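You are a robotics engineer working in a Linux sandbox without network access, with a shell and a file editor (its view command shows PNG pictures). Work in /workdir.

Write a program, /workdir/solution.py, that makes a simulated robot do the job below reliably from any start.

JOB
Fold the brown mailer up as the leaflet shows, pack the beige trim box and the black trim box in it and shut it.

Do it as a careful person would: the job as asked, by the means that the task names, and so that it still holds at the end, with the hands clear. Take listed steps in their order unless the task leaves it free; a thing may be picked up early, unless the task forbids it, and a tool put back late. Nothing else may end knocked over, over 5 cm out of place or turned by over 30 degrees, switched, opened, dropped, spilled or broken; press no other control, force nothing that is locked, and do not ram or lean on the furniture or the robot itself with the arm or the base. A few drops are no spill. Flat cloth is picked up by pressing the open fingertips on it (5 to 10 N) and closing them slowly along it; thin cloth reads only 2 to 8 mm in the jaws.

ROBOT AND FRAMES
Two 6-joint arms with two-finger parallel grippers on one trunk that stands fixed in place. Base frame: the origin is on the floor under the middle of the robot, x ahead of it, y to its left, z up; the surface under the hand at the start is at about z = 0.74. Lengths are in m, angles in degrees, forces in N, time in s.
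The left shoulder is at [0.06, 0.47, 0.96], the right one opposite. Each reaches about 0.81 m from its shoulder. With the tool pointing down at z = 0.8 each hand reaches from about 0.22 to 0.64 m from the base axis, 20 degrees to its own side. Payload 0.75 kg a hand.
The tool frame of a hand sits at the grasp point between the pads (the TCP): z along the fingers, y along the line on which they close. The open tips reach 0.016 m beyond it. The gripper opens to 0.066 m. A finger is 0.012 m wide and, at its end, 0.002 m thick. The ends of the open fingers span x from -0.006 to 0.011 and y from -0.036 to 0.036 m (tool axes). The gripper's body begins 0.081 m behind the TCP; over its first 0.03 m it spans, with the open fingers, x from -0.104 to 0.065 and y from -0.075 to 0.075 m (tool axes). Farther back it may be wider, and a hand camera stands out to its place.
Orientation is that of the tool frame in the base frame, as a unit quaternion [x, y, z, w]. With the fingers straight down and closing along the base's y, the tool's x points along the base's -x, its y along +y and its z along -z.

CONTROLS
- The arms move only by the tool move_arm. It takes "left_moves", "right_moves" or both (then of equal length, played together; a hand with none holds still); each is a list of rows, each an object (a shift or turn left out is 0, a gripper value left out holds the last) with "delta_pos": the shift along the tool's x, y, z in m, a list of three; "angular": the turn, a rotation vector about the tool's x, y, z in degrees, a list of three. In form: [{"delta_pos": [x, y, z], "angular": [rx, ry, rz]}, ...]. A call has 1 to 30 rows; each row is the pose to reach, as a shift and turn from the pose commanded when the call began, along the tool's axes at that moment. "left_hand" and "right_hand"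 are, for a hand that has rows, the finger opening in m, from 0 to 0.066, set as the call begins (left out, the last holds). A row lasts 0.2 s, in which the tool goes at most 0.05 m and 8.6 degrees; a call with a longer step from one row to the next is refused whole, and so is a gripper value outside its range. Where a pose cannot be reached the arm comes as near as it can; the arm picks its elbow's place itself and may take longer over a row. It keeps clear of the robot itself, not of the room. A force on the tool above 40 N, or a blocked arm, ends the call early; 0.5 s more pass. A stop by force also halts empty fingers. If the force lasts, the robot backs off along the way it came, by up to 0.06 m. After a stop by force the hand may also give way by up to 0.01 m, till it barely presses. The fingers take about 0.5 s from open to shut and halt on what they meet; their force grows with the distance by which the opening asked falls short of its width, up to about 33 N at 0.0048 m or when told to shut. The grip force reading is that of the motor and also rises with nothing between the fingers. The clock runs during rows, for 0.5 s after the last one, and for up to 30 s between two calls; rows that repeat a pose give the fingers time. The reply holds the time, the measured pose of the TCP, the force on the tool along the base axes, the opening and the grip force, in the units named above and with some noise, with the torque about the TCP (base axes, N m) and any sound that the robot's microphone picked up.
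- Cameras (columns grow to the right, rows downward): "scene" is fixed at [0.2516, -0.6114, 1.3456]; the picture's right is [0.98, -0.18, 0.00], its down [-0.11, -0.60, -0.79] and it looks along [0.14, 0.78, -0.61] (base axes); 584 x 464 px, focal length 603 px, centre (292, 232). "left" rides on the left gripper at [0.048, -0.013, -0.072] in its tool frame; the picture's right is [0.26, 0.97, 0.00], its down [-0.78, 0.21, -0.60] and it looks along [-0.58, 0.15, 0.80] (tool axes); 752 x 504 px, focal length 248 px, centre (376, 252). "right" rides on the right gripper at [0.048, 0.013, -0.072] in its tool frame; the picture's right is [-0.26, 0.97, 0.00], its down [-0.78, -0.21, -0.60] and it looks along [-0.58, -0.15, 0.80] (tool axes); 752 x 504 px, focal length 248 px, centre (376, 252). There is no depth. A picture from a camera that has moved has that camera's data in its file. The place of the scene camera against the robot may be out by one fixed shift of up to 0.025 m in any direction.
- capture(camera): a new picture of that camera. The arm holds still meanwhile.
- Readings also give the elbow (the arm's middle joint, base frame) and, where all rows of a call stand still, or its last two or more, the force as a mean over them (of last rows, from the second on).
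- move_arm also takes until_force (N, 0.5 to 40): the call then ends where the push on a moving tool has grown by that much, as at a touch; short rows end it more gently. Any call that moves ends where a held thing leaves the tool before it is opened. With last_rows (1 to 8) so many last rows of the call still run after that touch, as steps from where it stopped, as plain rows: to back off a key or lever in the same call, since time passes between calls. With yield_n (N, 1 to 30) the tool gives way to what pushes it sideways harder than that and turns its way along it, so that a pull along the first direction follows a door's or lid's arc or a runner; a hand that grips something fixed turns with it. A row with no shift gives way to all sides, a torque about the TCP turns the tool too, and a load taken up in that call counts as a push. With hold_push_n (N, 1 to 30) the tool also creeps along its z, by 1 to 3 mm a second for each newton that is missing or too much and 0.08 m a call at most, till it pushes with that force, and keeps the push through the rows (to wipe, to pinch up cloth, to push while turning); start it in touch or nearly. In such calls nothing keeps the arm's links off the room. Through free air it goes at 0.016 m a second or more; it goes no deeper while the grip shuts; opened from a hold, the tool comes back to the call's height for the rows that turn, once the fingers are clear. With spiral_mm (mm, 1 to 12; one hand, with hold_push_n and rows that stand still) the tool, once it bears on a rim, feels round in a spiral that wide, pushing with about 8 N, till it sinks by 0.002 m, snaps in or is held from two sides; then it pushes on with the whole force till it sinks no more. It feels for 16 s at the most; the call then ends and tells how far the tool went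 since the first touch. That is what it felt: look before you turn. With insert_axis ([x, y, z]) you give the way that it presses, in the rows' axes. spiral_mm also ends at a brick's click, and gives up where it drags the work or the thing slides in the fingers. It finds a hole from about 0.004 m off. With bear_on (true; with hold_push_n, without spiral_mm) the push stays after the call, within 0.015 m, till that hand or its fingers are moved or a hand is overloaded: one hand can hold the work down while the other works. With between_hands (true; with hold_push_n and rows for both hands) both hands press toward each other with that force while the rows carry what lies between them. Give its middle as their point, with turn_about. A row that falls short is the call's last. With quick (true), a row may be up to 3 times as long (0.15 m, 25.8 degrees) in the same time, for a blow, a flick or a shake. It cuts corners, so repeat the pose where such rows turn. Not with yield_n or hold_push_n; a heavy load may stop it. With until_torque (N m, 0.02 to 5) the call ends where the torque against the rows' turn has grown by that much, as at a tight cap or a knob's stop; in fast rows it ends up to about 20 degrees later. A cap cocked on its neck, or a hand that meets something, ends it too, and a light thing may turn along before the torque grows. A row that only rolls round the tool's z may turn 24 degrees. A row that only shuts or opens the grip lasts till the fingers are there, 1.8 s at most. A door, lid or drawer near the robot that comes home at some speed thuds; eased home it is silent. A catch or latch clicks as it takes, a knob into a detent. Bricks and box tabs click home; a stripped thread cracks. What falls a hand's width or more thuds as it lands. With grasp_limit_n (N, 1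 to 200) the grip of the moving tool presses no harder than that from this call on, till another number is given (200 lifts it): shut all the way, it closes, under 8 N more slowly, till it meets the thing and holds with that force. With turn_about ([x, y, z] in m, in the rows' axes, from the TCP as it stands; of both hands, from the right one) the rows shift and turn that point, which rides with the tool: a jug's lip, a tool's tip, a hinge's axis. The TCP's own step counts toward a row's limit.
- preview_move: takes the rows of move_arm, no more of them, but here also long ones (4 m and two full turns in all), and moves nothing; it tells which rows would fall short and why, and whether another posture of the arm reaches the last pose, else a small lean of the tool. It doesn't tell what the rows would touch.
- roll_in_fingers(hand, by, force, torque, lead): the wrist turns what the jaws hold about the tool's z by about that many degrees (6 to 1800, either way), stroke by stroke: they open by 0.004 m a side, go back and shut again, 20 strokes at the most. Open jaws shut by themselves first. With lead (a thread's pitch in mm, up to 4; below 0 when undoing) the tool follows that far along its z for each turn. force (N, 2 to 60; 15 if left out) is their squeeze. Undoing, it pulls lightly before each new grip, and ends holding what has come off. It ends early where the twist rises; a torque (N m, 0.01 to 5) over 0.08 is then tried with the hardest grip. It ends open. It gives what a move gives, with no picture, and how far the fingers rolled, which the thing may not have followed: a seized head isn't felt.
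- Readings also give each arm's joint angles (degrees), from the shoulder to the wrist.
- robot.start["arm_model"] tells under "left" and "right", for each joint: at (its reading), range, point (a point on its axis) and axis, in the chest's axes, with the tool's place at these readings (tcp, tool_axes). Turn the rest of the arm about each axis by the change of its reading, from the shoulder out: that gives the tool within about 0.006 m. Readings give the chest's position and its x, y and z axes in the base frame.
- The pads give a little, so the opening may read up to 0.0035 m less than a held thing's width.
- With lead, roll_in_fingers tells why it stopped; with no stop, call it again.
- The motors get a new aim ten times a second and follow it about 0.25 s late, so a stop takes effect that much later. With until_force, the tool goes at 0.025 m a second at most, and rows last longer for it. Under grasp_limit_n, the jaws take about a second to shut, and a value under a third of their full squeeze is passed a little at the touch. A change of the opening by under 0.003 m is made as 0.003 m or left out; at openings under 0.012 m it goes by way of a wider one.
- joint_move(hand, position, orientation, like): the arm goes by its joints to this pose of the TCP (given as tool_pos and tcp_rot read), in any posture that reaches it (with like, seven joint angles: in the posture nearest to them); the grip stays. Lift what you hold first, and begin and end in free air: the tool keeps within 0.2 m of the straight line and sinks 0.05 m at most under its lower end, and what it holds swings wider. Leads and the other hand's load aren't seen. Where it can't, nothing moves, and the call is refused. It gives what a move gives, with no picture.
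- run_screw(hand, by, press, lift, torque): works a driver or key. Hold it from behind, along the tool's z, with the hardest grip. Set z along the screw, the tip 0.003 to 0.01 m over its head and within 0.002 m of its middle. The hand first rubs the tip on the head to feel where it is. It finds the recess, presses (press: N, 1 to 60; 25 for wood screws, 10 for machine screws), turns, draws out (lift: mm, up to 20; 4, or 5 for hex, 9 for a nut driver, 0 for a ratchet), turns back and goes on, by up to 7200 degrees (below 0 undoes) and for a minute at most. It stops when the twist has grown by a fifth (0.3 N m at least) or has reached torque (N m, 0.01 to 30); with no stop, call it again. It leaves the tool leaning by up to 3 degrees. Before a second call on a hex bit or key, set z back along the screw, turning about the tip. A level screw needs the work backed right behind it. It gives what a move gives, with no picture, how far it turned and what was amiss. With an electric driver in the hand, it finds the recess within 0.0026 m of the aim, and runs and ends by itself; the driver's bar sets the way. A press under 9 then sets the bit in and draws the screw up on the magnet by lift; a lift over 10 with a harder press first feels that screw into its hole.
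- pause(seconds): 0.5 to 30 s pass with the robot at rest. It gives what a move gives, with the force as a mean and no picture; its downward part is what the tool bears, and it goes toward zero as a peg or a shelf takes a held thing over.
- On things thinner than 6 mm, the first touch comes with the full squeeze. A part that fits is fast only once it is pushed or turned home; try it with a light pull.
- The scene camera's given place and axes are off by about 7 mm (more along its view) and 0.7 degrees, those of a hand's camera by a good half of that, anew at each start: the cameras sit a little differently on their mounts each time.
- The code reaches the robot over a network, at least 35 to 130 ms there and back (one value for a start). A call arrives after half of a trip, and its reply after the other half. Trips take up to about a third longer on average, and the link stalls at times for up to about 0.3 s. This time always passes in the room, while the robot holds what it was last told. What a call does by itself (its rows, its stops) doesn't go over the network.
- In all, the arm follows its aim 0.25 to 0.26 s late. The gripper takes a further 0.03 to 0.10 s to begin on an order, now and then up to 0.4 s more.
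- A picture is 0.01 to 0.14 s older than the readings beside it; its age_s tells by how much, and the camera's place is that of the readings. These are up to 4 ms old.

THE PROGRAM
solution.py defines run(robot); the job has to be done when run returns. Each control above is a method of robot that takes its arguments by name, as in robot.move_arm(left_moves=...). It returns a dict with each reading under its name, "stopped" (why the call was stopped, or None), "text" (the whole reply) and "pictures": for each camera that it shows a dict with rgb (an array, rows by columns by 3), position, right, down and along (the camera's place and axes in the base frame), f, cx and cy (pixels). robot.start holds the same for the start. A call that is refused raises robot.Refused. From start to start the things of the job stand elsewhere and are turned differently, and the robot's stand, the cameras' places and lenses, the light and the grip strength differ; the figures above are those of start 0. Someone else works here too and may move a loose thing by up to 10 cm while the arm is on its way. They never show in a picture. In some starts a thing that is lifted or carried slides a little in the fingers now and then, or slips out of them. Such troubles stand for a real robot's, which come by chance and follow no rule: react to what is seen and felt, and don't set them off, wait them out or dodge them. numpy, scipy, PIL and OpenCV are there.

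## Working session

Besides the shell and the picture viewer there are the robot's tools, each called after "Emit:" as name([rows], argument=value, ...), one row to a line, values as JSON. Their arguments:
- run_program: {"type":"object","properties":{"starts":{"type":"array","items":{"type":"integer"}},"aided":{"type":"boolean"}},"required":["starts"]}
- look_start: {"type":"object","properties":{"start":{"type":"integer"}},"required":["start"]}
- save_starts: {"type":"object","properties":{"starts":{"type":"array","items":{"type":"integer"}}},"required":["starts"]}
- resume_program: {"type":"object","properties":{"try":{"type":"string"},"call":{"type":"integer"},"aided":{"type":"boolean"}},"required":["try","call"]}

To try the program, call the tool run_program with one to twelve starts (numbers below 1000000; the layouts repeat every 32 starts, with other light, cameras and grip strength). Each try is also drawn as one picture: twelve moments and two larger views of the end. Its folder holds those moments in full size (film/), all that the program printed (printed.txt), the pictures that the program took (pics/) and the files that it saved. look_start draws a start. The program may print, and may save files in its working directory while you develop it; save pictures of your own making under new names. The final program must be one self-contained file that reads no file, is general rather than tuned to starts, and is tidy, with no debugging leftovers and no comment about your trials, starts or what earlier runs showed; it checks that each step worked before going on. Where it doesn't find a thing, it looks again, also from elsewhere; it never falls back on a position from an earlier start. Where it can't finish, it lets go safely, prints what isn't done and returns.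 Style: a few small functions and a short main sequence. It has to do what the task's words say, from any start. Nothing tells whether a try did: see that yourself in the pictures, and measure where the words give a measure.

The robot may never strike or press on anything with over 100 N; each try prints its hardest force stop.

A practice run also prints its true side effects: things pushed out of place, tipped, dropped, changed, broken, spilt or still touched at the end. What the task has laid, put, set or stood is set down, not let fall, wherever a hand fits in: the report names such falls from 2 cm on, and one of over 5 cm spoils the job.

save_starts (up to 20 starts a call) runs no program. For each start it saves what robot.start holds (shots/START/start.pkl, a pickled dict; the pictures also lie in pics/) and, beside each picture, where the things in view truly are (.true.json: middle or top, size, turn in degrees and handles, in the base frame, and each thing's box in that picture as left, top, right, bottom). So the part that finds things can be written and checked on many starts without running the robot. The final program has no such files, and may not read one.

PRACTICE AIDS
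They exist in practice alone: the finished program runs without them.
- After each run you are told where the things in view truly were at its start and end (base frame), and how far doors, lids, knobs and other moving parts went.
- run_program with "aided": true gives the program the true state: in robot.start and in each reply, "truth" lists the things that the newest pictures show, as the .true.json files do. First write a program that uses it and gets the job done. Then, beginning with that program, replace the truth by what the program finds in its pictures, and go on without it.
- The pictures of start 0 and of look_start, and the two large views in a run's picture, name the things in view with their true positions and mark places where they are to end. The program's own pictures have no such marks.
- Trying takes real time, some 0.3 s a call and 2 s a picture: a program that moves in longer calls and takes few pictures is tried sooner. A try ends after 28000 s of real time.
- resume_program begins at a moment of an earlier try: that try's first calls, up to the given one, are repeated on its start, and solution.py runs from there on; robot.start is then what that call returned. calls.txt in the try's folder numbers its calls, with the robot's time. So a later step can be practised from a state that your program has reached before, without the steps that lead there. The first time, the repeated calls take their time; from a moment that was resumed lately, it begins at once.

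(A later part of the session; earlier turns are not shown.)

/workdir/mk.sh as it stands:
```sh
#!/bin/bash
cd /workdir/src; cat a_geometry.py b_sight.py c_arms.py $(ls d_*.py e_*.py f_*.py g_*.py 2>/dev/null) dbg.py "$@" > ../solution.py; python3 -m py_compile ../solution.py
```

```bash
cd /workdir; cat src/e_steps.py src/f_boxes.py src/g_lid.py
```

```text
# ---------------------------------------------------------------- laying the blank square

def drag(job, target):
    """Slides the flat blank towards a place (x, y, yaw) under a fingertip of each hand."""
    start, paths = np.array([job.mailer[name] for name in STATE[:3]]), {}
    for hand, s in SIDE.items():
        spot = min(((s * 150, 25, CARD), (s * 110, 85, CARD), (s * 105, 180, CARD)),
                   key=lambda spot: abs(place(job.where, spot)[0] - 350))
        axes = job.square(Goal(spot, tilted(s * 15))).axes
        job.press(hand, Goal(spot, axes), 5)
        points = [place(np.linalg.inv(job.where) @ on_table(*start + (target - start) * share), spot)
                  for share in np.linspace(0, 1.1, 5)]
        paths[hand] = [job.within_reach(hand, Goal(b, axes, unit(b - a) * 2.5 + (0, 0, -5)))
                       for a, b in zip(points, points[1:])]
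    job.play(paths, step=20)
    job.mailer.update(zip(STATE, target))
    for hand in HANDS:
        job.lift(hand, 60)
        job.park(hand)


# ---------------------------------------------------------------- front and back walls

def prick_up(job, hand, edge, v, press, grip, angle):
    """Catches a flat panel's edge with one fingertip and tips it up about the other, so that a finger fits under."""
    s = SIDE[hand]
    level = Goal((s * (edge - 45), v, 0), tilted(s * 2.3), NO_PUSH, s * 17)
    job.travel(hand, shifted(level, w=60), opening=OPEN)
    job.reach(hand, shifted(level, w=10))
    job.bear_on(hand, shifted(level, w=2), press)
    job.jaws(hand, 0, grip)
    opening = job.arms[hand].opening()
    pivot = job.aim(hand, s * opening / 2)
    tipped = pivot._replace(axes=tilted(s * (2.3 - angle)), push=(0, 0, -press))
    job.move(hand, tipped)
    job.pause()
    job.move(hand, shifted(tipped, w=2), opening=opening + 4)
    job.move(hand, shifted(pivot, w=45))


def slip_under(job, e, swing, holder):
    """Holds the base down and slips a left finger under the ear and on under the back (e = 1) or front wall."""
    axes = tilted(-60, 0, 0, swing)
    job.travel("left", Goal((-170, e * 92, 45), axes, NO_PUSH, 33), opening=OPEN)
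    job.press("right", holder, 22)
    job.reach("left", Goal((-142, e * 92, 10), axes, NO_PUSH, 33))
    job.move("left", Goal((-110, e * 95, 5), axes, NO_PUSH, 33), step=8)
    job.move("left", *[Goal((u, e * 96, w), axes, (push, 0, 0), 33)
                       for u, w, push in ((-95, 3, 0), (-87, 3, 2), (-80, 4, 4), (-74, 7, 4))], step=3)


def outside_wall(e, angle, u, r, gap=0):
    """A point r up the back (e = 1) or front wall, gap off its outer face, and the way that folds the wall."""
    inwards = np.array([0, -e * sin(angle), cos(angle)])
    return np.array([u, e * (54.1 + r * cos(angle)), 1.3 + r * sin(angle)]) - inwards * (1.3 + gap), inwards


def lift_back(job):
    def at(angle, u=-75, r=40, force=0):
        point, inwards = outside_wall(1, angle, u, r)
        push = inwards * force + (2 * (force and angle < 50), 0, 0)
        return Goal(point, tilted(-60, 0, angle, -12 * sin(angle) ** 3), push, 33)

    slip_under(job, 1, 0, Goal((10, -10, CARD), tilted(27, 0, -63, -30)))
    job.move("left", *[at(angle, force=3) for angle in (20, 30, 45, 60, 75, 90, 98)], step=4)
    job.pause()
    job.move("left", *[at(angle, -78, 38) for angle in (80, 60, 48)], at(45, -165, 42))
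    job.lift("right")
    job.park("right")
    job.park("left", Goal((-200, 40, 120), tilted(-45)))


def fold_front(job):
    def at(angle, u, lean, swing=0, force=0):
        point, inwards = outside_wall(-1, angle, u, 44, 6 * sin(angle))
        return Goal(point, tilted(-lean, 0, 0, swing), inwards * force + (2 * (force and angle < 50), 0, 0), 33)

    slip_under(job, -1, -8, Goal((45, 20, CARD), tilted(27)))
    sweep = ((20, -74, 60, -8), (30, -73, 60, -6), (45, -72, 58, -2), (60, -72, 55), (75, -72, 52), (88, -72, 50))
    job.move("left", *[at(*key, force=3) for key in sweep], step=4)
    job.move("left", at(60, -72, 50), *[Goal((u, -108, 16), tilted(-50), NO_PUSH, 33) for u in (-70, -20)])
    job.move("left", *[at(angle, -20, 50, force=2) for angle in (30, 60, 90, 105, 120, 135, 148)], step=6)
    job.pause(8)
    job.move("left", *[at(angle, -20, 50) for angle in (130, 110, 90, 65)], step=10)
    job.move("left", Goal((-60, -88, 90), tilted(-45), NO_PUSH, 33))
    job.lift("right")
    job.park("right")
    job.park("left")


def fold_back(job):
    """Pushes the lid over from behind, then slides down it and folds the back wall well past upright."""
    def at(angle, u, r, gap, lean, pitch=0, force=0):
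        point, inwards = outside_wall(1, angle, u, r, gap)
        return Goal(point, tilted(-lean, pitch), inwards * force)

    job.press("right", Goal((146, 0, CARD), tilted(30, 0, 90)), 22)
    rest = job.mailer["back"]
    job.travel("left", Goal((-190, 0, 130), tilted(-50)), at(rest, -165, 190, 45, 70), opening=0)
    over = [at(65, -45, 190, 15, 68), at(90, -45, 190, 9, 60), at(115, -35, 180, 4, 48), at(130, -25, 150, 2, 38)]
    down = [at(132, -20, 100, 1, 32, -8, 1), at(135, -20, 50, 1, 28, -15, 3), at(146, -20, 45, 1, 28, -10, 5),
            at(156, -20, 45, 1, 28, -5, 8)]
    job.move("left", at(rest, -45, 190, 45, 70), *over, step=15)
    job.move("left", *down, step=8)
    job.pause(8)
    job.move("left", at(135, -20, 50, 1, 28, -15), at(128, -20, 100, 1, 32, -8), *over[:0:-1],
             at(72, -45, 190, 20, 65), at(72, -170, 190, 20, 65), step=20)
    job.park("left", Goal((-200, 0, 170), tilted(-50)))
    job.lift("right")
    job.park("right")


# ---------------------------------------------------------------- ears

def hold_front(job, hand, force=18):
    """Pinches the front wall, keeping it upright and the mailer down on the table."""
    s = SIDE[hand]
    grip = Goal((s * 32, job.on("front", 0, -100, CARD / 2)[1], 44), tilted(s * 35, 0, s * 90))
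    job.travel(hand, shifted(grip, s * 120, -10, 130), shifted(grip, s * 35, 0, 60), opening=44)
    job.reach(hand, shifted(grip, s * 18, 0, 32))
    job.move(hand, grip, step=10)
    job.pinch(hand)
    job.move(hand, shifted(grip, w=-1, push=(0, 0, -force)))


def let_go(job, hand):
    s = SIDE[hand]
    job.relax(hand)
    job.jaws(hand, 30)
    job.move(hand, shifted(job.aim(hand), s * 35, 0, 60))
    job.park(hand, shifted(job.aim(hand), s * 85, -10, 70))


# At each angle of an ear: the fingertip's height up the wall, and the hand's lean, roll and swing.
EAR_SWEEPS = {"back": ((0, 16, 48, -55, 10), (30, 16, 48, -55, 5), (60, 16, 48, -50, -10), (80, 16, 48, -35, -12),
                       (110, 20, 48, -10, -10), (140, 22, 50, 0, -12), (165, 22, 54, 0, -22)),
              "front": ((0, 28, 36, 90, 0), (90, 26, 42, 90, -8), (130, 32, 36, 90, -6), (165, 40, 30, 90, 0))}


def fold_ear(job, hand, wall):
    """Sweeps an ear well past square, with the hand turned so that it clears the lid's wing."""
    s, e, ear = SIDE[hand], 1 if wall == "back" else -1, f"{hand} {wall} ear"
    angles, *columns = zip(*EAR_SWEEPS[wall])

    def at(angle, gap, r=37, rise=0, force=0):
        height, lean, roll, swing = (np.interp(angle, angles, column) for column in columns)
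        panel = folded({**job.mailer, ear: angle})[ear]
        point = place(panel, (s * (85 + r), e * (54.1 + height + rise), -gap))
        return Goal(point, tilted(s * lean, 0, s * roll, s * swing), panel[:3, 2] * force)

    start = min(job.mailer[ear], 60) - 10
    job.travel(hand, Goal((s * 190, e * 50, 100), at(0, 0).axes), at(start, 16, 60, 40), opening=0)
    job.reach(hand, at(start, 16, 42, 5))
    job.move(hand, *[at(angle, 5, force=2) for angle in np.linspace(start + 10, 168, 12)], step=8)
    job.pause(4)
    job.move(hand, *[at(angle, 7) for angle in (145, 125, 105, 85)], shifted(at(80, 45), w=35), step=15)


def stand_back(job):
    """Pushes the back wall upright again, by the root of the left wing."""
    def at(angle, u=-98, gap=0, force=0):
        point, inwards = outside_wall(1, angle, u, 98, gap + 6)
        return Goal(point, tilted(-62, 0, 30, -25), inwards * force)

    job.travel("left", Goal((-200, 20, 130), tilted(-50)), at(62, -170, 8), opening=0)
    job.move("left", at(62, gap=8), at(75, force=0.5), at(92, force=1), step=10)
    job.pause()
    job.move("left", at(75), at(75, -170, 10), step=15)
    job.travel("left", Goal((-200, 20, 130), tilted(-50)))


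# ---------------------------------------------------------------- side walls

def raise_side(job, hand):
    """Slips the shut fingers under a side flap and stands it up."""
    s = SIDE[hand]

    def at(angle, r, lean, along=0, up=0):
        point = (s * (88 + r * cos(angle) + 2 * sin(angle)), -5, r * sin(angle))
        return Goal(point, tilted(s * lean), (-s * (along * cos(angle) + up * sin(angle)), 0, up * cos(angle)))

    job.travel(hand, Goal((s * 234, -5, 60), tilted(s * 32)), opening=0)
    job.reach(hand, Goal((s * 232, -5, 5), tilted(s * 32)))
    job.move(hand, Goal((s * 215, -5, 4), tilted(s * 32), (-s, 0, 0)), step=6)
    job.move(hand, at(12, 122, 32, 1.5), at(25, 117, 36, 1.5), at(40, 104, 44), at(55, 80, 52), at(70, 60, 55, up=2),
             at(80, 56, 58, up=2), step=8)


# The fingertip's u and w, the hand's lean and pitch, the opening, and the pushes downwards and inwards.
BREAK_TOP = ((99, 76, 62, 0, 22, 0, 0), (91, 76, 62, 0, 22, 0, 0), (87, 76, 62, 0, 22, 0, 2), (83, 75.5, 62, 0, 22, 1, 5),
             (79, 73, 62, 0, 25, 3, 6), (75, 68, 62, 0, 31, 5, 4))
ROLL_OVER = ((89.5, 44, 61, 0, 44, 0, 1), (89.5, 38, 57, 2, 44, 1, 1), (89.5, 32, 47, 5, 41, 1, 1),
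             (89.5, 32, 32, 10, 33, 1, 1), (89, 29, 14, 20, 31, 1, 0), (89, 20, 0, 25, 36, 0, 0))


def roll_side(job, hand):
    """Bends the inner wall over the ears with the upper finger, while the lower one braces the outer wall."""
    s = SIDE[hand]
    for keys, finger in ((BREAK_TOP, s), (ROLL_OVER, -s)):
        for u, w, lean, pitch, opening, down, inwards in keys:
            goal = Goal((s * u, -5, w), tilted(s * lean, pitch), (-s * inwards, 0, -down), finger * opening / 2)
            job.move(hand, goal, step=6, opening=opening)


def lock_side(job, hand):
    """Pinches the double wall shut while pulling up, so that its tabs glide over the base, then wipes them home."""
    s, wanted = SIDE[hand], job.clicks + 2

    def at(opening, w, down=0):
        return Goal((s * 89.5, -3, w), tilted(0, 25), (0, 0, -down), -s * opening / 2)

    for pull, grip in ((3, 8), (5, 12), (5, 6), (7, 10)):
        job.move(hand, at(26, 21), opening=26)
        job.move(hand, at(12, 21, -pull), opening=0)
        job.pause(0.5)
        job.move(hand, at(9, 22), opening=0, grip=grip)
        job.pause(0.5)
        job.move(hand, at(9, 20, grip), at(9, 16, 2 * grip), step=2)
        job.relax(hand)
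        if job.clicks < wanted:
            job.jaws(hand, 0)
        if job.clicks >= wanted:
            break
    job.jaws(hand, 22)
    job.move(hand, Goal((s * 85, -6, 50), tilted(0, 25)), Goal((s * 85, -25, 105), tilted(0, 25)))
    job.park(hand)
    return job.clicks >= wanted


def slide(job, target):
    """Slides the folded mailer to a place (x, y, yaw) by its front wall."""
    hand = "left" if job.mailer["y"] + target[1] > 120 else "right"
    hold_front(job, hand, 0)
    grip = job.aim(hand)
    job.believe(dict(job.mailer, **dict(zip(STATE, target))))
    job.move(hand, grip, grip, step=12)
    let_go(job, hand)


# ---------------------------------------------------------------- the trim boxes

SQUARE = on_table(0, 0, -90)
# Points on the outside of a hand: the fingers, the rail they run on and the cameras.
HULL = np.array([(x, side * y, z) for side in (-1, 1) for x, y, z in (
    (0, 45, -10), (0, 58, -45), (28, 76, -81), (-28, 76, -81), (28, 40, -81), (67, 25, -80), (-104, 25, -98),
    (-112, 25, -125), (-60, 25, -110))])
# Blocks that the standing mailer fills, as middle and half size.
MAILER_BLOCKS = (((0, 0, 0), (90, 56, 66)), ((0, 85, 110), (130, 34, 116)))


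def survey(job):
    """Two views from the right hand that cover the table's right part."""
    views = []
    job.jaws("right", OPEN)
    for pitch in (10, 35):
        job.travel("right", moved(np.linalg.inv(job.where) @ SQUARE, Goal((150, 325, 260), tilted(0, pitch))))
        views += job.views(["right"])
    return views


def find_boxes(job):
    survey(job)
    return job.robot.true_boxes()


def spot_box(job, box):
    job.views(["right"])
    return min(job.robot.true_boxes(), key=lambda other: np.hypot(*(other - box)[:2]))


def room(job, joints, standing):
    """How far the right arm keeps from the rack beside the table, the trunk, its limits and the standing mailer."""
    if joints is None:
        return -100
    tool, points, _ = chain("right", joints)
    hull, arm = place(tool, HULL), np.linspace(points[2], points[3], 12)

    def from_rack(some):
        return np.hypot(np.maximum(385 - some[:, 0], 0), np.maximum(some[:, 1] - job.edge + 18, 0)).min()

    gaps = [from_rack(hull), from_rack(arm) - 35, np.hypot(*np.maximum(hull[:, ::2] - (170, 840), 0).T).min(),
            points[3, 0] - 175, 2 * (joints[2] - 25), 2 * (joints[4] - 15), 2 * (170 - abs(joints[[3, 5]]).max())]
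    local = place(np.linalg.inv(job.where), hull)
    gaps += [(abs(local - middle) - half).max(axis=1).min() for middle, half in MAILER_BLOCKS if standing]
    return min(gaps)


def room_along(job, goals, standing):
    """The least room on the way from the right arm's present posture to the first goal, and straight on to the rest."""
    tools = [tool_at(moved(job.where, goal)) for goal in goals]
    postures = [joints_for("right", part_way(a, b, share))
                for a, b in zip(tools, tools[1:]) for share in np.linspace(0, 1, 9)]
    if any(joints is None for joints in postures) or abs(np.diff(postures, axis=0)).max() > 90:
        return -100
    postures += list(np.linspace(job.arms["right"].joints, postures[0], 12))
    return min(room(job, joints, standing) for joints in postures)


def astride(job, box, pitch, lean=0, w=0):
    """The goal with the open jaws astride a box, the wrist pitched along its length."""
    return shifted(moved(np.linalg.inv(job.where) @ on_table(*box), Goal((0, 0, 5), tilted(lean, pitch, 180))), w=w)


def plan_carry(job, box, way_from, standing):
    """The roomiest way to take a box and carry it on: its room, the box's place as taken, the pitch and the lean."""
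    def rate(box, pitch, lean):
        goals = [astride(job, box, pitch, lean, w) for w in (70, 0)]
        goals += way_from(goals[-1], pitch)[:3 if standing else None]
        return min(room_along(job, goals, standing), 25) - (pitch - 13 + abs(lean)) / 3

    options = [(box + (0, 0, flip), pitch, lean) for flip in (0, 180) for pitch in (13, 21, 29) for lean in (0, -10, 10)]
    return max(((rate(*option), *option) for option in options), key=lambda rated: rated[0])


def pull_box(job, box, standing):
    """Draws a box that cannot be grasped towards the open table, under the shut fingertips."""
    way = unit(np.array([380, job.edge + 150]) - box[:2]) * 70

    def goals(lean, pitch, roll):
        return [moved(np.linalg.inv(job.where) @ on_table(*box[:2] + way * share, -90),
                      Goal((0, 0, w), tilted(lean, pitch, roll))) for share, w in ((0, 80), (0, 20), (1, 20), (1, 80))]

    options = [(lean, pitch, roll) for lean in range(-30, 31, 10) for pitch in (0, 15, 30, 45) for roll in (0, 90, -90)]
    above, first, last, _ = goals(*max(options, key=lambda option: min(room_along(job, goals(*option), standing), 30)
                                       - np.hypot(*option[:2]) / 10))
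    job.press("right", first, 4)
    job.move("right", shifted(last, push=(0, 0, -4)), step=12)
    job.lift("right", 80)


def carry_box(job, box, way_from, standing=False):
    """Takes a box with a light grip, carries it along a way and sets it down at the end."""
    rating, box, pitch, lean = plan_carry(job, box, way_from, standing)
    job.robot.planned(rating, box, pitch, lean)
    if rating < 5:
        return pull_box(job, box, standing)
    job.travel("right", astride(job, box, pitch, lean, 70), opening=OPEN)
    seen = spot_box(job, box)
    seen[2] = box[2] + (seen[2] - box[2] + 90) % 180 - 90
    if np.any(abs(seen - box) > 15):
        return
    grasp = astride(job, seen, pitch, lean)
    job.reach("right", shifted(grasp, w=28))
    job.move("right", grasp, grasp, step=8)
    job.jaws("right", 0, 8)
    *way, above, end = way_from(grasp, pitch)
    job.carrying = True
    try:
        for goal in way:
            job.move("right", goal, step=25)
            if not 37 < job.arms["right"].opening() < 45:
                raise Missed("the box is not in the jaws")
        job.reach("right", above, step=12)
        job.move("right", end, end, step=4)
    finally:
        job.carrying = False
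    job.jaws("right", 48)
    job.move("right", above, way[-1], step=15)


def corners_of(box):
    return place(on_table(*box), [(u, v, 0) for u in (-21, 21) for v in (-38, 38)])[:, :2]


def set_aside(job, box, others):
    """Sets a box down along the table's right edge."""
    def free(x):
        gaps = [corners_of(other) - (x, job.edge + 55) for other in others]
        return all(gap[:, 0].min() > 45 or gap[:, 0].max() < -45 or gap[:, 1].min() > 50 for gap in gaps)

    def way_from(grasp, pitch):
        return [shifted(grasp, w=35)] + [astride(job, spot, pitch, 0, w) for w in (35, 15, 0)]

    spot = next(filter(free, range(285, 460, 5)), 460), job.edge + 55, 180
    carry_box(job, box, way_from)
    job.lift("right", 90)


def clear_table(job):
    for _ in range(8):
        boxes = sorted(find_boxes(job), key=lambda box: np.hypot(*box[:2] - shoulder("right")[:2]))
        in_the_way = [i for i, box in enumerate(boxes) if corners_of(box)[:, 1].max() > job.work_y() - 265]
        if not in_the_way:
            return
        set_aside(job, boxes.pop(in_the_way[0]), boxes)


def pack_box(job, box, u):
    def way_from(grasp, pitch):
        axes = tilted(3, pitch, 180)
        return [shifted(grasp, w=88), Goal((160, -35, 95), axes), Goal((u, -15, 95), axes), Goal((u, -4, 60), axes),
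                Goal((u, 5, 26), axes), Goal((u, 6, 7), axes)]

    carry_box(job, box, way_from, standing=True)
    job.lift("right", 110)


def pack(job):
    for _ in range(6):
        boxes = [box for box in find_boxes(job) if np.hypot(*box[:2] - job.where[:2, 3]) > 90]
        if not boxes:
            break
        pack_box(job, min(boxes, key=lambda box: box[0]), -26 if len(boxes) > 1 else 23)
    job.park("right")


# ---------------------------------------------------------------- the lid

LID_HINGE, LID_LENGTH = np.array([0, 54.1, 64.3]), 104.6


def hold_lid(job, hand):
    """Pinches the tuck flap from above, which keeps the lid upright."""
    s = SIDE[hand]
    grip = Goal(job.on("tuck", s * 28, 262, CARD / 2), tilted(s * 42, 0, -s * 90))
    job.travel(hand, shifted(grip, s * 130, -30, 55), shifted(grip, s * 50, 0, 50), opening=56)
    job.reach(hand, shifted(grip, s * 24, 0, 30))
    job.move(hand, grip, step=10)
    job.pinch(hand)
    job.move(hand, Goal((s * 28, 52, 209), grip.axes, (0, 0, -5)), step=5)
    job.mailer.update(back=90, lid=0, tuck=0)


def let_lid_go(job, hand):
    s = SIDE[hand]
    job.relax(hand)
    job.jaws(hand, 50)
    job.move(hand, shifted(job.aim(hand), s * 50, 0, 50))
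    job.park(hand, shifted(job.aim(hand), s * 70, -30, 10))


def fold_wing(job, hand):
    """Sweeps a wing forwards with the rear finger, then squeezes it against the lid."""
    s, wing, axes = SIDE[hand], f"{hand} wing", tilted(SIDE[hand] * 55, 0, -SIDE[hand] * 90)

    def at(angle, gap=3, force=0):
        panel, share = folded({**job.mailer, wing: angle})[wing], np.clip(angle / 90, 0, 1)
        return Goal(place(panel, (s * (121 - 6 * share), 161 + 18 * share, -gap)), axes, panel[:3, 2] * force, s * 34)

    start = min(job.mailer[wing], 75)
    job.travel(hand, Goal((s * 200, 0, 170), axes), shifted(at(start, 22), s * 55, 0, 45), opening=OPEN)
    job.reach(hand, at(start, 16))
    job.move(hand, *[at(angle, force=2) for angle in np.linspace(start, 135, 10)], step=6)
    job.move(hand, Goal(job.on("lid", s * 42, 177, 4), axes), opening=9)
    job.pause(4)
    job.move(hand, Goal(job.on("lid", s * 46, 177, 24), axes), opening=60)
    job.move(hand, Goal(job.on("lid", s * 120, 215, 30), axes), step=12)
    job.park(hand, Goal((s * 200, 0, 200), axes))


def hold_wall(job):
    """Presses on the top of the right wall, outside the lid's way."""
    job.press("right", Goal((84, -5, 66), tilted(47)), 12, above=45)
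    if job.tip("right")[2] < 60:
        raise Missed("the fingers slipped off the wall")


def on_tuck(lid, tuck, u, r, gap=0):
    """A point r along the tuck flap and gap off its outer face, with the lid and the flap at these angles."""
    return LID_HINGE + turn(x=lid) @ ((u, 0, LID_LENGTH) + turn(x=tuck) @ (0, gap, r))


def fold_tuck(job):
    """Takes the tuck flap by its faces and bends it past square, with the lid leant back."""
    def at(lid, tuck, r=30, u=-15):
        return Goal(on_tuck(lid, tuck, u, r), turn(x=lid + tuck) @ tilted(-16, 0, 90))

    now = job.mailer["back"] + job.mailer["lid"] - 90, job.mailer["tuck"]
    job.travel("left", at(*now, 100, -110), at(*now, 85, -40), opening=50)
    job.reach("left", at(*now, 65, -25))
    job.move("left", at(*now), step=10)
    job.pinch("left", 25)
    job.move("left", *[at(lid, tuck) for lid, tuck in ((0, 20), (-4, 44), (-8, 66), (-12, 87), (-16, 109))
                       if tuck > now[1]], step=8)
    job.pause(4)
    job.move("left", at(-8, 75), at(-3, 55), step=10)
    job.jaws("left", 30)
    job.move("left", at(-3, 55, 85))
    job.mailer.update(lid=0, tuck=55)


def shut_lid(job):
    """Brings the lid down with one finger on it, while the other steers the tuck flap in behind the front wall."""
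    def axes(pitch):
        return turn(x=pitch) @ tilted(-15, 0, 90)

    def on_flap(lid, tuck, pitch, opening, r, gap=1.3, force=0):
        return Goal(on_tuck(lid, tuck, 10, r, gap), axes(pitch), (0, force / 3, -force), -opening / 2)

    def on_lid(lid, pitch, force):
        return Goal(LID_HINGE + turn(x=lid) @ (10, 1.3, 78), axes(pitch), (0, 0, -force), 22)

    lid, tuck = job.mailer["back"] + job.mailer["lid"] - 90, job.mailer["tuck"]
    job.move("left", on_flap(lid, tuck, 0, OPEN, 75, 30), opening=OPEN)
    job.reach("left", on_flap(lid, tuck, 0, OPEN, 47, 14))
    job.move("left", *[on_flap(lid + 1, angle, 0, OPEN, 46, force=1) for angle in np.linspace(tuck, 114, 5)], step=6)
    job.move("left", on_flap(max(lid, 6), 114, 3, 44, 45, force=1), opening=44)
    cradle = ((20, 115, 5), (32, 115, 10), (45, 116, 16), (55, 117, 20), (61, 116, 22), (67, 112, 22), (72, 106, 22))
    job.move("left", *[on_flap(lid, tuck, pitch, 44, (44 * cos(lid - pitch) - 1.8) / sin(tuck), force=3.5)
                       for lid, tuck, pitch in cradle], step=6)
    job.move("left", on_lid(75, 14, 4), on_lid(80, 5, 4), on_lid(85, 0, 4), on_lid(90, -3, 5), on_lid(90, -3, 8), step=4)
    job.pause(8)
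    for hand in HANDS:
        job.lift(hand, 130)
        job.park(hand)
```

```bash
cd /workdir; cut -c1-220 src/dbg.py; cat src/x1.py src/x_srv.py lib.py t11.py t12.py
```

```text
# ---- development harness
DRY=False
LAYOUTS=[(292, 108, -54, -330), (408, 197, -64, -230), (251, 39, -76, -330), (311, 169, -79, -280), (288, 56, -59, -330), (348, 153, -80, -280), (332, 98, -100, -380), (318, 105, -125, -330), (422, 200, -85, -280), (322,
import pickle, sys, time
from scipy.ndimage import distance_transform_edt
np.set_printoptions(suppress=True,precision=2,linewidth=200)
_f=open('out.txt','w')
def log(*a): print(*a,file=_f,flush=True)
def fmt(v,n=0): return '('+' '.join(f'{x:.{n}f}'.replace('-0','0') if abs(x)<.5*10**-n else f'{x:.{n}f}' for x in v)+')'
NAMES={'front wall':'front','back wall':'back','lid':'lid','tuck flap':'tuck'}
for _s in HANDS:
    for _k,_v in {'front ear':'front ear','back ear':'back ear','outer wall':'outer','wall top':'top','inner wall':'inner','lid wing':'wing'}.items(): NAMES[f'{_s} {_k}']=f'{_s} {_v}'
def short(n): return n if ' ' not in n else ''.join(w[0] for w in n.split()[1:-1])+n.split()[-1]+n[0].upper()
def _prism(secs,step=6):
    out=[]
    for (z0,*a),(z1,*b) in zip(secs,secs[1:]):
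        for t in np.linspace(0,1,int(abs(z1-z0)/step)+2):
            x0,x1,y0,y1=np.array(a)*(1-t)+np.array(b)*t; X,Y=np.meshgrid(np.linspace(x0,x1,int(abs(x1-x0)/step)+2),np.linspace(y0,y1,int(abs(y1-y0)/step)+2)); m=np.ones(X.shape,bool)
            if 0<t<1: m[1:-1,1:-1]=0
            out.append(np.c_[X[m],Y[m],X[m]*0+z0+(z1-z0)*t])
    return np.vstack(out)
_FING=_prism([(16,-3.5,8.5,0,2),(-40,-21,25,5,24),(-60,-26,28,6,27),(-81,-18,20,6,26)])
_PARTS={'rail':_prism([(-81,-28,28,-76,76),(-105,-28,28,-76,76)]),'body':_prism([(-105,-38,22,-25,25),(-165,-38,25,-32,32),(-225,-25,25,-35,35)],9),'d405':_prism([(-98,-104,-80,-25,25),(-122,-112,-40,-25,25),(-142,-85,-4
_CAM=_prism([(-72,50,62,-10,10),(-84,25,67,-12,12),(-95,25,58,-12,12)])
_SDF={}
for _n,_p in PANELS.items():
    _m=np.zeros((700,700),'u1'); cv2.fillPoly(_m,[np.round(np.array(_p.outline)+350).astype('i4')],1); _SDF[_n]=distance_transform_edt(1-_m).astype('f4')
def handpts(h,tool,g):
    d=dict(_PARTS,cam=_CAM+[0,13*SIDE[h],0],fing=np.vstack([(_FING+[0,g/2,0])*[1,k,1] for k in (1,-1)])); return {k:place(tool,v) for k,v in d.items()}
def gap(pts,F):
    best=(99,'')
    for n,w in F.items():
        q=(pts-w[:3,3])@w[:3,:3]; q=q[abs(q[:,2]-1.3)<22]
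        if len(q):
            i=np.clip(np.round(q[:,:2]+350).astype(int),0,699); best=min(best,(np.hypot(_SDF[n][i[:,1],i[:,0]],np.maximum(abs(q[:,2]-1.3)-1.3,0)).min(),n))
    return best
def near(h,tools,g,state,fingers,other=None,edge=None,margin=0):
    F=panel_frames([state.get(k,0) for k in STATE]); o={}
    for tool in tools:
        d=handpts(h,tool,g); a=np.vstack(list(d.values()))
        for k,v in d.items():
            if k=='fing' and not fingers: continue
            t,n=min(gap(v,F),(v[:,2].min()-740,'table')); o[f'{k}/{short(n)}']=min(t,o.get(f'{k}/{short(n)}',99))
        o['trunk']=min(o.get('trunk',99),np.linalg.norm(np.maximum(a[:,[0,2]]-[170,840],0),axis=1).min()-8)
        if edge: o['rack']=min(o.get('rack',99),np.hypot(np.maximum(385-a[:,0],0),np.maximum(a[:,1]-edge+18,0)).min()-8)
        if other is not None: o['hand']=min(o.get('hand',99),other.query(a[::4],distance_upper_bound=40)[0].min()-10)
    return ' '.join(f'{k}:{v:.0f}' for k,v in o.items() if v<(margin or (7 if fingers else 3)))
class Spy:
    def __init__(s,robot):
        s._r=robot; s.start=robot.start; s.Refused=robot.Refused; s.n=0; s.job=None; s.true={}; s.shown={}; s.boxes=[]; s.tilt=0; s.pics=[]; s.states={}; s.seen=set(); s.rows={h:[] for h in HANDS}; s.gauge=np.zeros(3); s
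        s.upd(robot.start); s.first=[s.true.get(k,0) for k in STATE[:3]]
        if 'SAVED' in globals(): s.start=dict(s.start,pictures={h:dict(right=[1,0,0],down=[0,1,0],along=[0,0,1],position=[0,0,0]) for h in HANDS})
    def upd(s,r):
        if 'truth' in r: s.seen=set()
        new=[b for b in r.get('truth',[]) if b['name']=='trim box']
        if len(new)==1 and len(s.boxes)==2: new=new+[max(s.boxes,key=lambda b:np.hypot(*np.subtract(b['centre'],new[0]['centre'])[:2]))]
        elif len(new)==1 and len(s.boxes)==1 and np.hypot(*np.subtract(s.boxes[0]['centre'],new[0]['centre'])[:2])>.03: new=new+s.boxes
        if new: s.boxes=new
        for t in r.get('truth',[]):
            if t['name']=='brown mailer': s.true.update(x=t['centre'][0]*1000,y=t['centre'][1]*1000,yaw=t['yaw']); s.tilt=t['tilt']; s.seen|={'x','y','yaw'}
            if 'now' in t and t['name'][13:] in NAMES: s.true[NAMES[t['name'][13:]]]=t['now']; s.seen.add(NAMES[t['name'][13:]])
    def changes(s):
        now=dict(s.true,tilt=s.tilt); o={k:v for k,v in now.items() if abs(v-s.shown.get(k,0))>1.4}; s.shown.update(o)
        return ' '.join(f'{short(k)}={v:.0f}' for k,v in o.items())
    def who(s):
        f=sys._getframe(2); o=[]
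        while f:
            if f.f_code.co_name not in ('call','send','play','move','picture','pause','<module>','<lambda>','run','main') and f.f_code.co_filename==sys._getframe().f_code.co_filename: o.append(f.f_code.co_name)
            f=f.f_back
        return '<'.join(o[:2])
    def extra(s,r): return [l for l in r['text'].split('\n') if l and not any(l.startswith(p) for p in ('t:','left_','right_','chest','left joints','right joints','stops so'))]
    def state(s):
        if not s.true: return s.job.mailer
        return {**s.job.mailer,**s.true,**{k:s.true[k]+d for k,d in zip(STATE,s.gauge)}}
    def move_arm(s,**k):
        from scipy.spatial import cKDTree
        r=s._r.move_arm(**k); s.n+=1; s.upd(r); b=s.job; who=s.who()
        for a in b.arms.values(): a.reading=r
        for h in HANDS:
            if h+'_moves' not in k: continue
            a=b.arms[h]; y=getattr(a,'y',0); tip=b.tip(h,y); g=a.opening(); n=len(k[h+'_moves']); rows,s.rows[h]=s.rows[h][:n],s.rows[h][n:]
            e=tip-place(np.linalg.inv(b.where)@(rows[-1][0] if rows else a.aim()),fingertip(y)); free=who.startswith('travel'); o=b.arms[OTHER[h]]
            c=near(h,[t for t,_ in rows[::2]]+[a.tool()] if free else [a.tool()],g,s.state(),free,cKDTree(np.vstack(list(handpts(o.hand,o.tool(),o.opening()).values()))[::3]),getattr(b,'edge',None))
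            Q=np.array([q for _,q in rows]+[a.joints]); lim=Q[:,4].min()<10 or Q[:,4].max()>122 or abs(Q[:,[3,5]]).max()>170 or Q[:,1].min()<-100
            ch=s.changes(); ex=s.extra(r)+(['H'+fmt(b.where[:3,:3].T@r[o.hand+'_wrist_force'])] if np.linalg.norm(r[o.hand+'_wrist_force'])>30 else []); dull=not(c or lim or ch or ex) and who.split('<')[0] in ('travel','
            log(f'{"." if dull else "#"}{s.n}',who,h[0],fmt(tip),'e'+fmt(e),*([] if free else ['F'+fmt(b.where[:3,:3].T@r[h+'_wrist_force'])]),*(['g%.1f'%g] if 1<g<65.5 else []),*(['q'+fmt(Q[:,3:].min(0))+fmt(Q[:,3:].max
        return r
    def pause(s,**k):
        r=s._r.pause(**k); s.n+=1; s.upd(r); o=s.extra(r)+[s.changes()]
        if any(o): log(f'#{s.n} pause',*o,*['g%.1f'%(r[h+'_opening']*1000) for h in HANDS if .004<r[h+'_opening']<.06])
        return r
    def joint_move(s,**k):
        r=s._r.joint_move(**k); s.n+=1; s.upd(r); s.rows={h:[] for h in HANDS}; return r
    def capture(s,camera):
        r=s._r.capture(camera=camera); s.n+=1; s.upd(r); p=r['pictures'][camera]; a=s.job.arms.get(camera)
        s.pics.append(dict(n=s.n,who=s.who(),h=camera,jpg=cv2.imencode('.png',p['rgb'])[1],pic={k:v for k,v in p.items() if k!='rgb'},true=dict(s.true),seen=set(s.seen),tilt=s.tilt,boxes=s.boxes,belief=dict(s.job.mailer)
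            **(dict(q=a.read_joints(),camera=a.tool()@a.mount,mount=a.mount,opening=a.opening()) if a else {})))
        return r
    def true_boxes(s):
        log(f'#{s.n} boxes',*[fmt([*np.array(b['centre'])*1000,b['yaw'],b.get('tilt',0)]) for b in s.boxes]); return [np.array([b['centre'][0]*1000+s.gauge[0],b['centre'][1]*1000+s.gauge[1],b['yaw']-90]) for b in s.boxes
    def planned(s,rating,box,pitch,lean): log(f'#{s.n} plan {rating:.0f}',fmt(box),pitch,lean)
    def true_edge(s): return min(LAYOUTS,key=lambda l:np.hypot(l[0]-s.first[0],l[1]-s.first[1])+abs(l[2]-s.first[2]))[3]
    def looked(s,m):
        st=m.state(); t=s.state(); log(f'#{s.n} look share {m.share:.2f} n {m.count}',fmt([st[k] for k in STATE[:3]]),'err',fmt([st[k]-t[k] for k in STATE[:3]],1),*[f'{short(k)}:{st[k]:.0f}/{t[k]:.0f}' for k in CREASES i
    def fitted(s,fit,S):
        if s.true: s.gauge=fit.x[:3]-[s.true[k] for k in STATE[:3]]
        log('calibration',[sum(x.hand==h for x in S) for h in HANDS],'p90 %.1f'%np.percentile(abs(fit.fun),90),'gauge',fmt(s.gauge,1),fmt(fit.x[3:12],1),fmt(fit.x[15:24],1))
    def keep(s,tag=''):
        j=s.job; d={k:v for k,v in j.__dict__.items() if k!='robot'}; d['arms']={h:dict(a.__dict__,reading=None) for h,a in j.arms.items()}
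        s.states[s.n]=pickle.dumps((d,s.true,s.n,s.gauge)); log(f'== {s.n} {tag}',' '.join(f'{short(k)}={v:.0f}' for k,v in s.true.items() if abs(v)>2.5))
    def load(s,j):
        s.job=j
        if 'SAVED' in globals():
            d,t,s.n,s.gauge=pickle.loads(SAVED); s.true={**t,**s.true}; s.shown=dict(s.true); arms=d.pop('arms'); j.__dict__.update(d)
            for h in HANDS: j.arms[h].__dict__.update(arms[h]); j.arms[h].reading=s.start
    def save(s):
        pickle.dump(s.states,open('states.pkl','wb')); pickle.dump(s.pics,open('pics.pkl','wb'))
_command=Arm.command
def _cmd(self,goal):
    self.y=goal.y; r=_command(self,goal); SPY.rows[self.hand].append((self.aim(),self.joints)); return r
Arm.command=_cmd
def run(robot):
    global SPY
    SPY=Spy(robot); job=Job(SPY); SPY.load(job)
    try: main(job)
    except (Missed,Stuck,robot.Refused) as e: log('MISSED',repr(e))
    finally: SPY.keep('end'); SPY.save()
def do(job,f,*a,look=True):
    f(job,*a)
    if look: job.look()
    SPY.keep(f.__name__+str(a or ''))
def assume(job,**k):
    if DRY: job.mailer.update({n.replace('_',' '):v for n,v in k.items()})
def stepwise():
    Robot.move=lambda s,hand,*goals,**o:[s.play({hand:[g]},**o) for g in goals] if sys._getframe(1).f_code.co_name not in ('travel','reach') else s.play({hand:goals},**o)
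def show(*names):
    log('   ',' '.join(f'{short(n)}={SPY.true[n]:.1f}' for n in names),*['g%.1f'%a.opening() for a in SPY.job.arms.values()])
def main(job):
    come_forward(job); calibrate(job); job.edge=SPY.true_edge(); log('edge',job.edge); SPY.keep('calibrated')
    clear_table(job); job.park('right'); do(job,lambda j:0)
    target=np.array([350,job.work_y(),-90.])
    for _ in range(4):
        if np.all(abs(np.array([job.mailer[k] for k in STATE[:3]])-target)<(10,12,4)): break
        do(job,drag,target)
    prick_up(job,'right',217.5,0,22,13,36); job.park('right')
    prick_up(job,'left',217.5,0,22,13,40); prick_up(job,'left',133.5,-80,16,8,38); prick_up(job,'left',133.5,82,16,8,38); job.park('left'); do(job,lambda j:0)
    do(job,lift_back); do(job,fold_front); do(job,fold_back)
    for h in ('right','left'):
        hold_front(job,OTHER[h]); job.look([h])
        for wall in ('back','front'): fold_ear(job,h,wall)
        job.park(h); job.look([h]); SPY.keep(h+' ears')
        if h=='right': let_go(job,'left'); job.look()
    stand_back(job); job.park('left'); job.look(['left']); SPY.keep('stood')
    for h in HANDS:
        if h=='right': hold_front(job,'left'); job.look([h])
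        raise_side(job,h); roll_side(job,h); ok=lock_side(job,h); let_go(job,OTHER[h]); job.look(); SPY.keep(h+' side')
        if not ok: raise Missed('not locked')
    do(job,slide,(375,35,-90)); do(job,pack); SPY.true_boxes()
    if job.edge+340>45: do(job,slide,(372,job.edge+340,-90))
    for h in ('right','left'):
        hold_lid(job,OTHER[h]); fold_wing(job,h); let_lid_go(job,OTHER[h]); job.look(); SPY.keep(h+' wing')
    hold_wall(job); fold_tuck(job); SPY.keep('tuck'); shut_lid(job); job.look()
def run(robot):
    global FRICTION
    FRICTION=FRICTION*0
    spy=Spy(robot); bot=Robot(spy); spy.load(bot)
    try:
        bot.where=on_table(350,100,-90); back=np.linalg.inv(bot.where); a=bot.aim('right'); p=place(bot.where,a.point)
        if p[1]<-400: bot.move('right',Goal(place(back,(215,p[1],1000)),a.axes),Goal(place(back,(215,-200,1000)),a.axes))
        bot.travel('left',Goal((-200,0,150),tilted(-20)))
        bot.travel('right',Goal((200,0,150),tilted(20)))
        for k in list(range(20))+list(range(20,-1,-1))+list(range(12)):
            bot.play({h:[Goal(np.array([SIDE[h]*(200-5*k),k,150-2*k]),tilted(SIDE[h]*(20+k),k*.6,k))]*3 for h in HANDS})
    finally: spy.save()
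import glob,os,pickle,time,sys
exec(''.join(open(f).read() for f in sorted(glob.glob('/workdir/src/[a-g]_*.py'))))
np.set_printoptions(suppress=True,precision=2,linewidth=220)
def pics(run):
    L=pickle.load(open(glob.glob(f'/workdir/runs/{run}*/pics.pkl')[0],'rb'))
    for e in L: e['pic']['rgb']=cv2.imdecode(e['jpg'],1)
    return L
def draw(M,i,rgb,sc=1.0):
    im=cv2.resize(rgb,None,fx=sc,fy=sc); v=M.views[i]; cam=M.camera(i,M.best)
    for n,w in panel_frames(M.best).items():
        cv2.polylines(im,[((v.project(place(w,FACES[n].mean(0)),cam)+.5)*sc*8-4).astype('i4')],True,(255,0,255),1,cv2.LINE_AA,3)
    return np.ascontiguousarray(im[::-1,::-1])
def mont(ims,cols,fn='pics/m.png'):
    ims=ims+[ims[0]*0]*(-len(ims)%cols); cv2.imwrite('/workdir/'+fn,np.vstack([np.hstack(ims[i:i+cols]) for i in range(0,len(ims),cols)])[...,::-1])
from lib import *
sel=[]
for r,ks in (('112_start8',(0,1,2)),('112_start1',(0,2)),('109',(-1,))):
    L=[e for e in pics(r) if 'survey' in e['who'] or 'spot' in e['who']]
    print(r,[(e['n'],e['who'][6:10]) for e in L])
    sel+=[L[k] for k in ks]
mont([np.ascontiguousarray(e['pic']['rgb'][::-1,::-1]) for e in sel],2)
from lib import *
def looks(runs):
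    out=[]
    for r in runs:
        L=[e for e in pics(r) if 'look' in e['who']]; i=0
        while i<len(L):
            g=[L[i]]
            if i+1<len(L) and L[i+1]['n']==L[i]['n']+1: g.append(L[i+1])
            i+=len(g); t=dict(FLAT,**g[-1]['true'])
            for k,d in zip(POSE,g[-1]['gauge']): t[k]+=d
            out.append((r,g,t))
    return out
def views(g): return [View(e['pic'],e['camera']) for e in g]
if __name__=='__main__':
    D=looks(['105_start17','106','109'])
    ims=[]
    for n,name in ((288,'right back ear'),(288,'right front ear'),(264,'right back ear'),(321,'left front ear'),(297,'front'),(246,'front'),(525,'right wing'),(503,'right wing'),(549,'left wing'),(580,'tuck')):
        r,g,t=[d for d in D if d[1][-1]['n']==n][0]
        M=Match(views(g),t,dict(x=15,y=15,yaw=5,**{k:3 if k!=name else 60 for k in CREASES}),CAMERA_SLACK).refine()
        i=STATE.index(name); A=np.arange(-20,131,6); t0=time.time(); c=[];f=[]
        for a in A:
            v=M.best.copy(); v[i]=a; c.append(M.cost(v)); f.append(M.full_cost(v))
        c=np.array(c); f=np.array(f)
        print(n,name,round(t[name]),'%.0f'%M.best[i],'%.1fms'%((time.time()-t0)/len(A)*1000)); print('  sil',(c-c.min()).astype(int)); print('  ful',(f-f.min()).astype(int))
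    print('     ',A)
```

```bash
cd /workdir; sed -i 's/for pitch in (10, 35):/for pitch in (-12, 35):/' src/f_boxes.py; sed -i '/^CAMERA_SLACK/d' src/d_job.py; ./mk.sh x1.py; ls -la --time-style=full-iso runs | tail -14; ls runs/105_start17 | head -20; tail -3 runs/105_start17/calls.txt | cut -c1-200; grep -n "LAYOUTS=" src/dbg.py | cut -c1-900
```

```text
drwxr-xr-x   4 agent agent 4096 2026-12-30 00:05:12.032032068 +0000 105_start0
drwxr-xr-x   4 agent agent 4096 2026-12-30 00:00:45.236019313 +0000 105_start1
drwxr-xr-x   4 agent agent 4096 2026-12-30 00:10:46.076048037 +0000 105_start17
drwxr-xr-x   4 agent agent 4096 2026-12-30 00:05:12.532032092 +0000 105_start25
drwxr-xr-x   4 agent agent 4096 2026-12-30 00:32:49.516111306 +0000 106_start17
drwxr-xr-x   3 agent agent 4096 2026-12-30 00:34:51.328117129 +0000 107_start17
drwxr-xr-x   4 agent agent 4096 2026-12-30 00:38:30.352127600 +0000 108_start17
drwxr-xr-x   4 agent agent 4096 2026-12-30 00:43:11.496141041 +0000 109_start17
drwxr-xr-x   4 agent agent 4096 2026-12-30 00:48:35.820156545 +0000 110_start17
drwxr-xr-x   4 agent agent 4096 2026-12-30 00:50:52.188163065 +0000 111_start17
drwxr-xr-x   4 agent agent 4096 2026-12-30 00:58:11.560184069 +0000 112_start0
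drwxr-xr-x   4 agent agent 4096 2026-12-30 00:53:37.136170950 +0000 112_start1
drwxr-xr-x   4 agent agent 4096 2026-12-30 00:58:14.860184227 +0000 112_start25
drwxr-xr-x   4 agent agent 4096 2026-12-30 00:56:06.804178105 +0000 112_start8
calls.txt
film
film.png
out.txt
pics
pics.pkl
printed.txt
solution.py
states.pkl
345 760.8 s move_arm
346 761.6 s joint_move
347 762.5 s joint_move
5:LAYOUTS=[(292, 108, -54, -330), (408, 197, -64, -230), (251, 39, -76, -330), (311, 169, -79, -280), (288, 56, -59, -330), (348, 153, -80, -280), (332, 98, -100, -380), (318, 105, -125, -330), (422, 200, -85, -280), (322, 83, -81, -280), (282, 125, -121, -330), (296, 89, -114, -380), (338, 80, -84, -330), (311, 225, -110, -230), (362, 132, -70, -330), (331, 123, -84, -330), (264, 39, -70, -430), (256, 90, -75, -380), (350, 3, -99, -430), (251, 96, -116, -280), (275, 54, -91, -380), (328, 49, -63, -380), (342, 136, -69, -280), (341, 137, -81, -330), (327, 186, -81, -280), (309, 178, -60, -280), (293, 254, -103, -230), (310, 184, -79, -280), (398, 156, -76, -280), (276, 192, -100, -230), (321, -24, -93, -430), (356, 139, -114, -330)]
```

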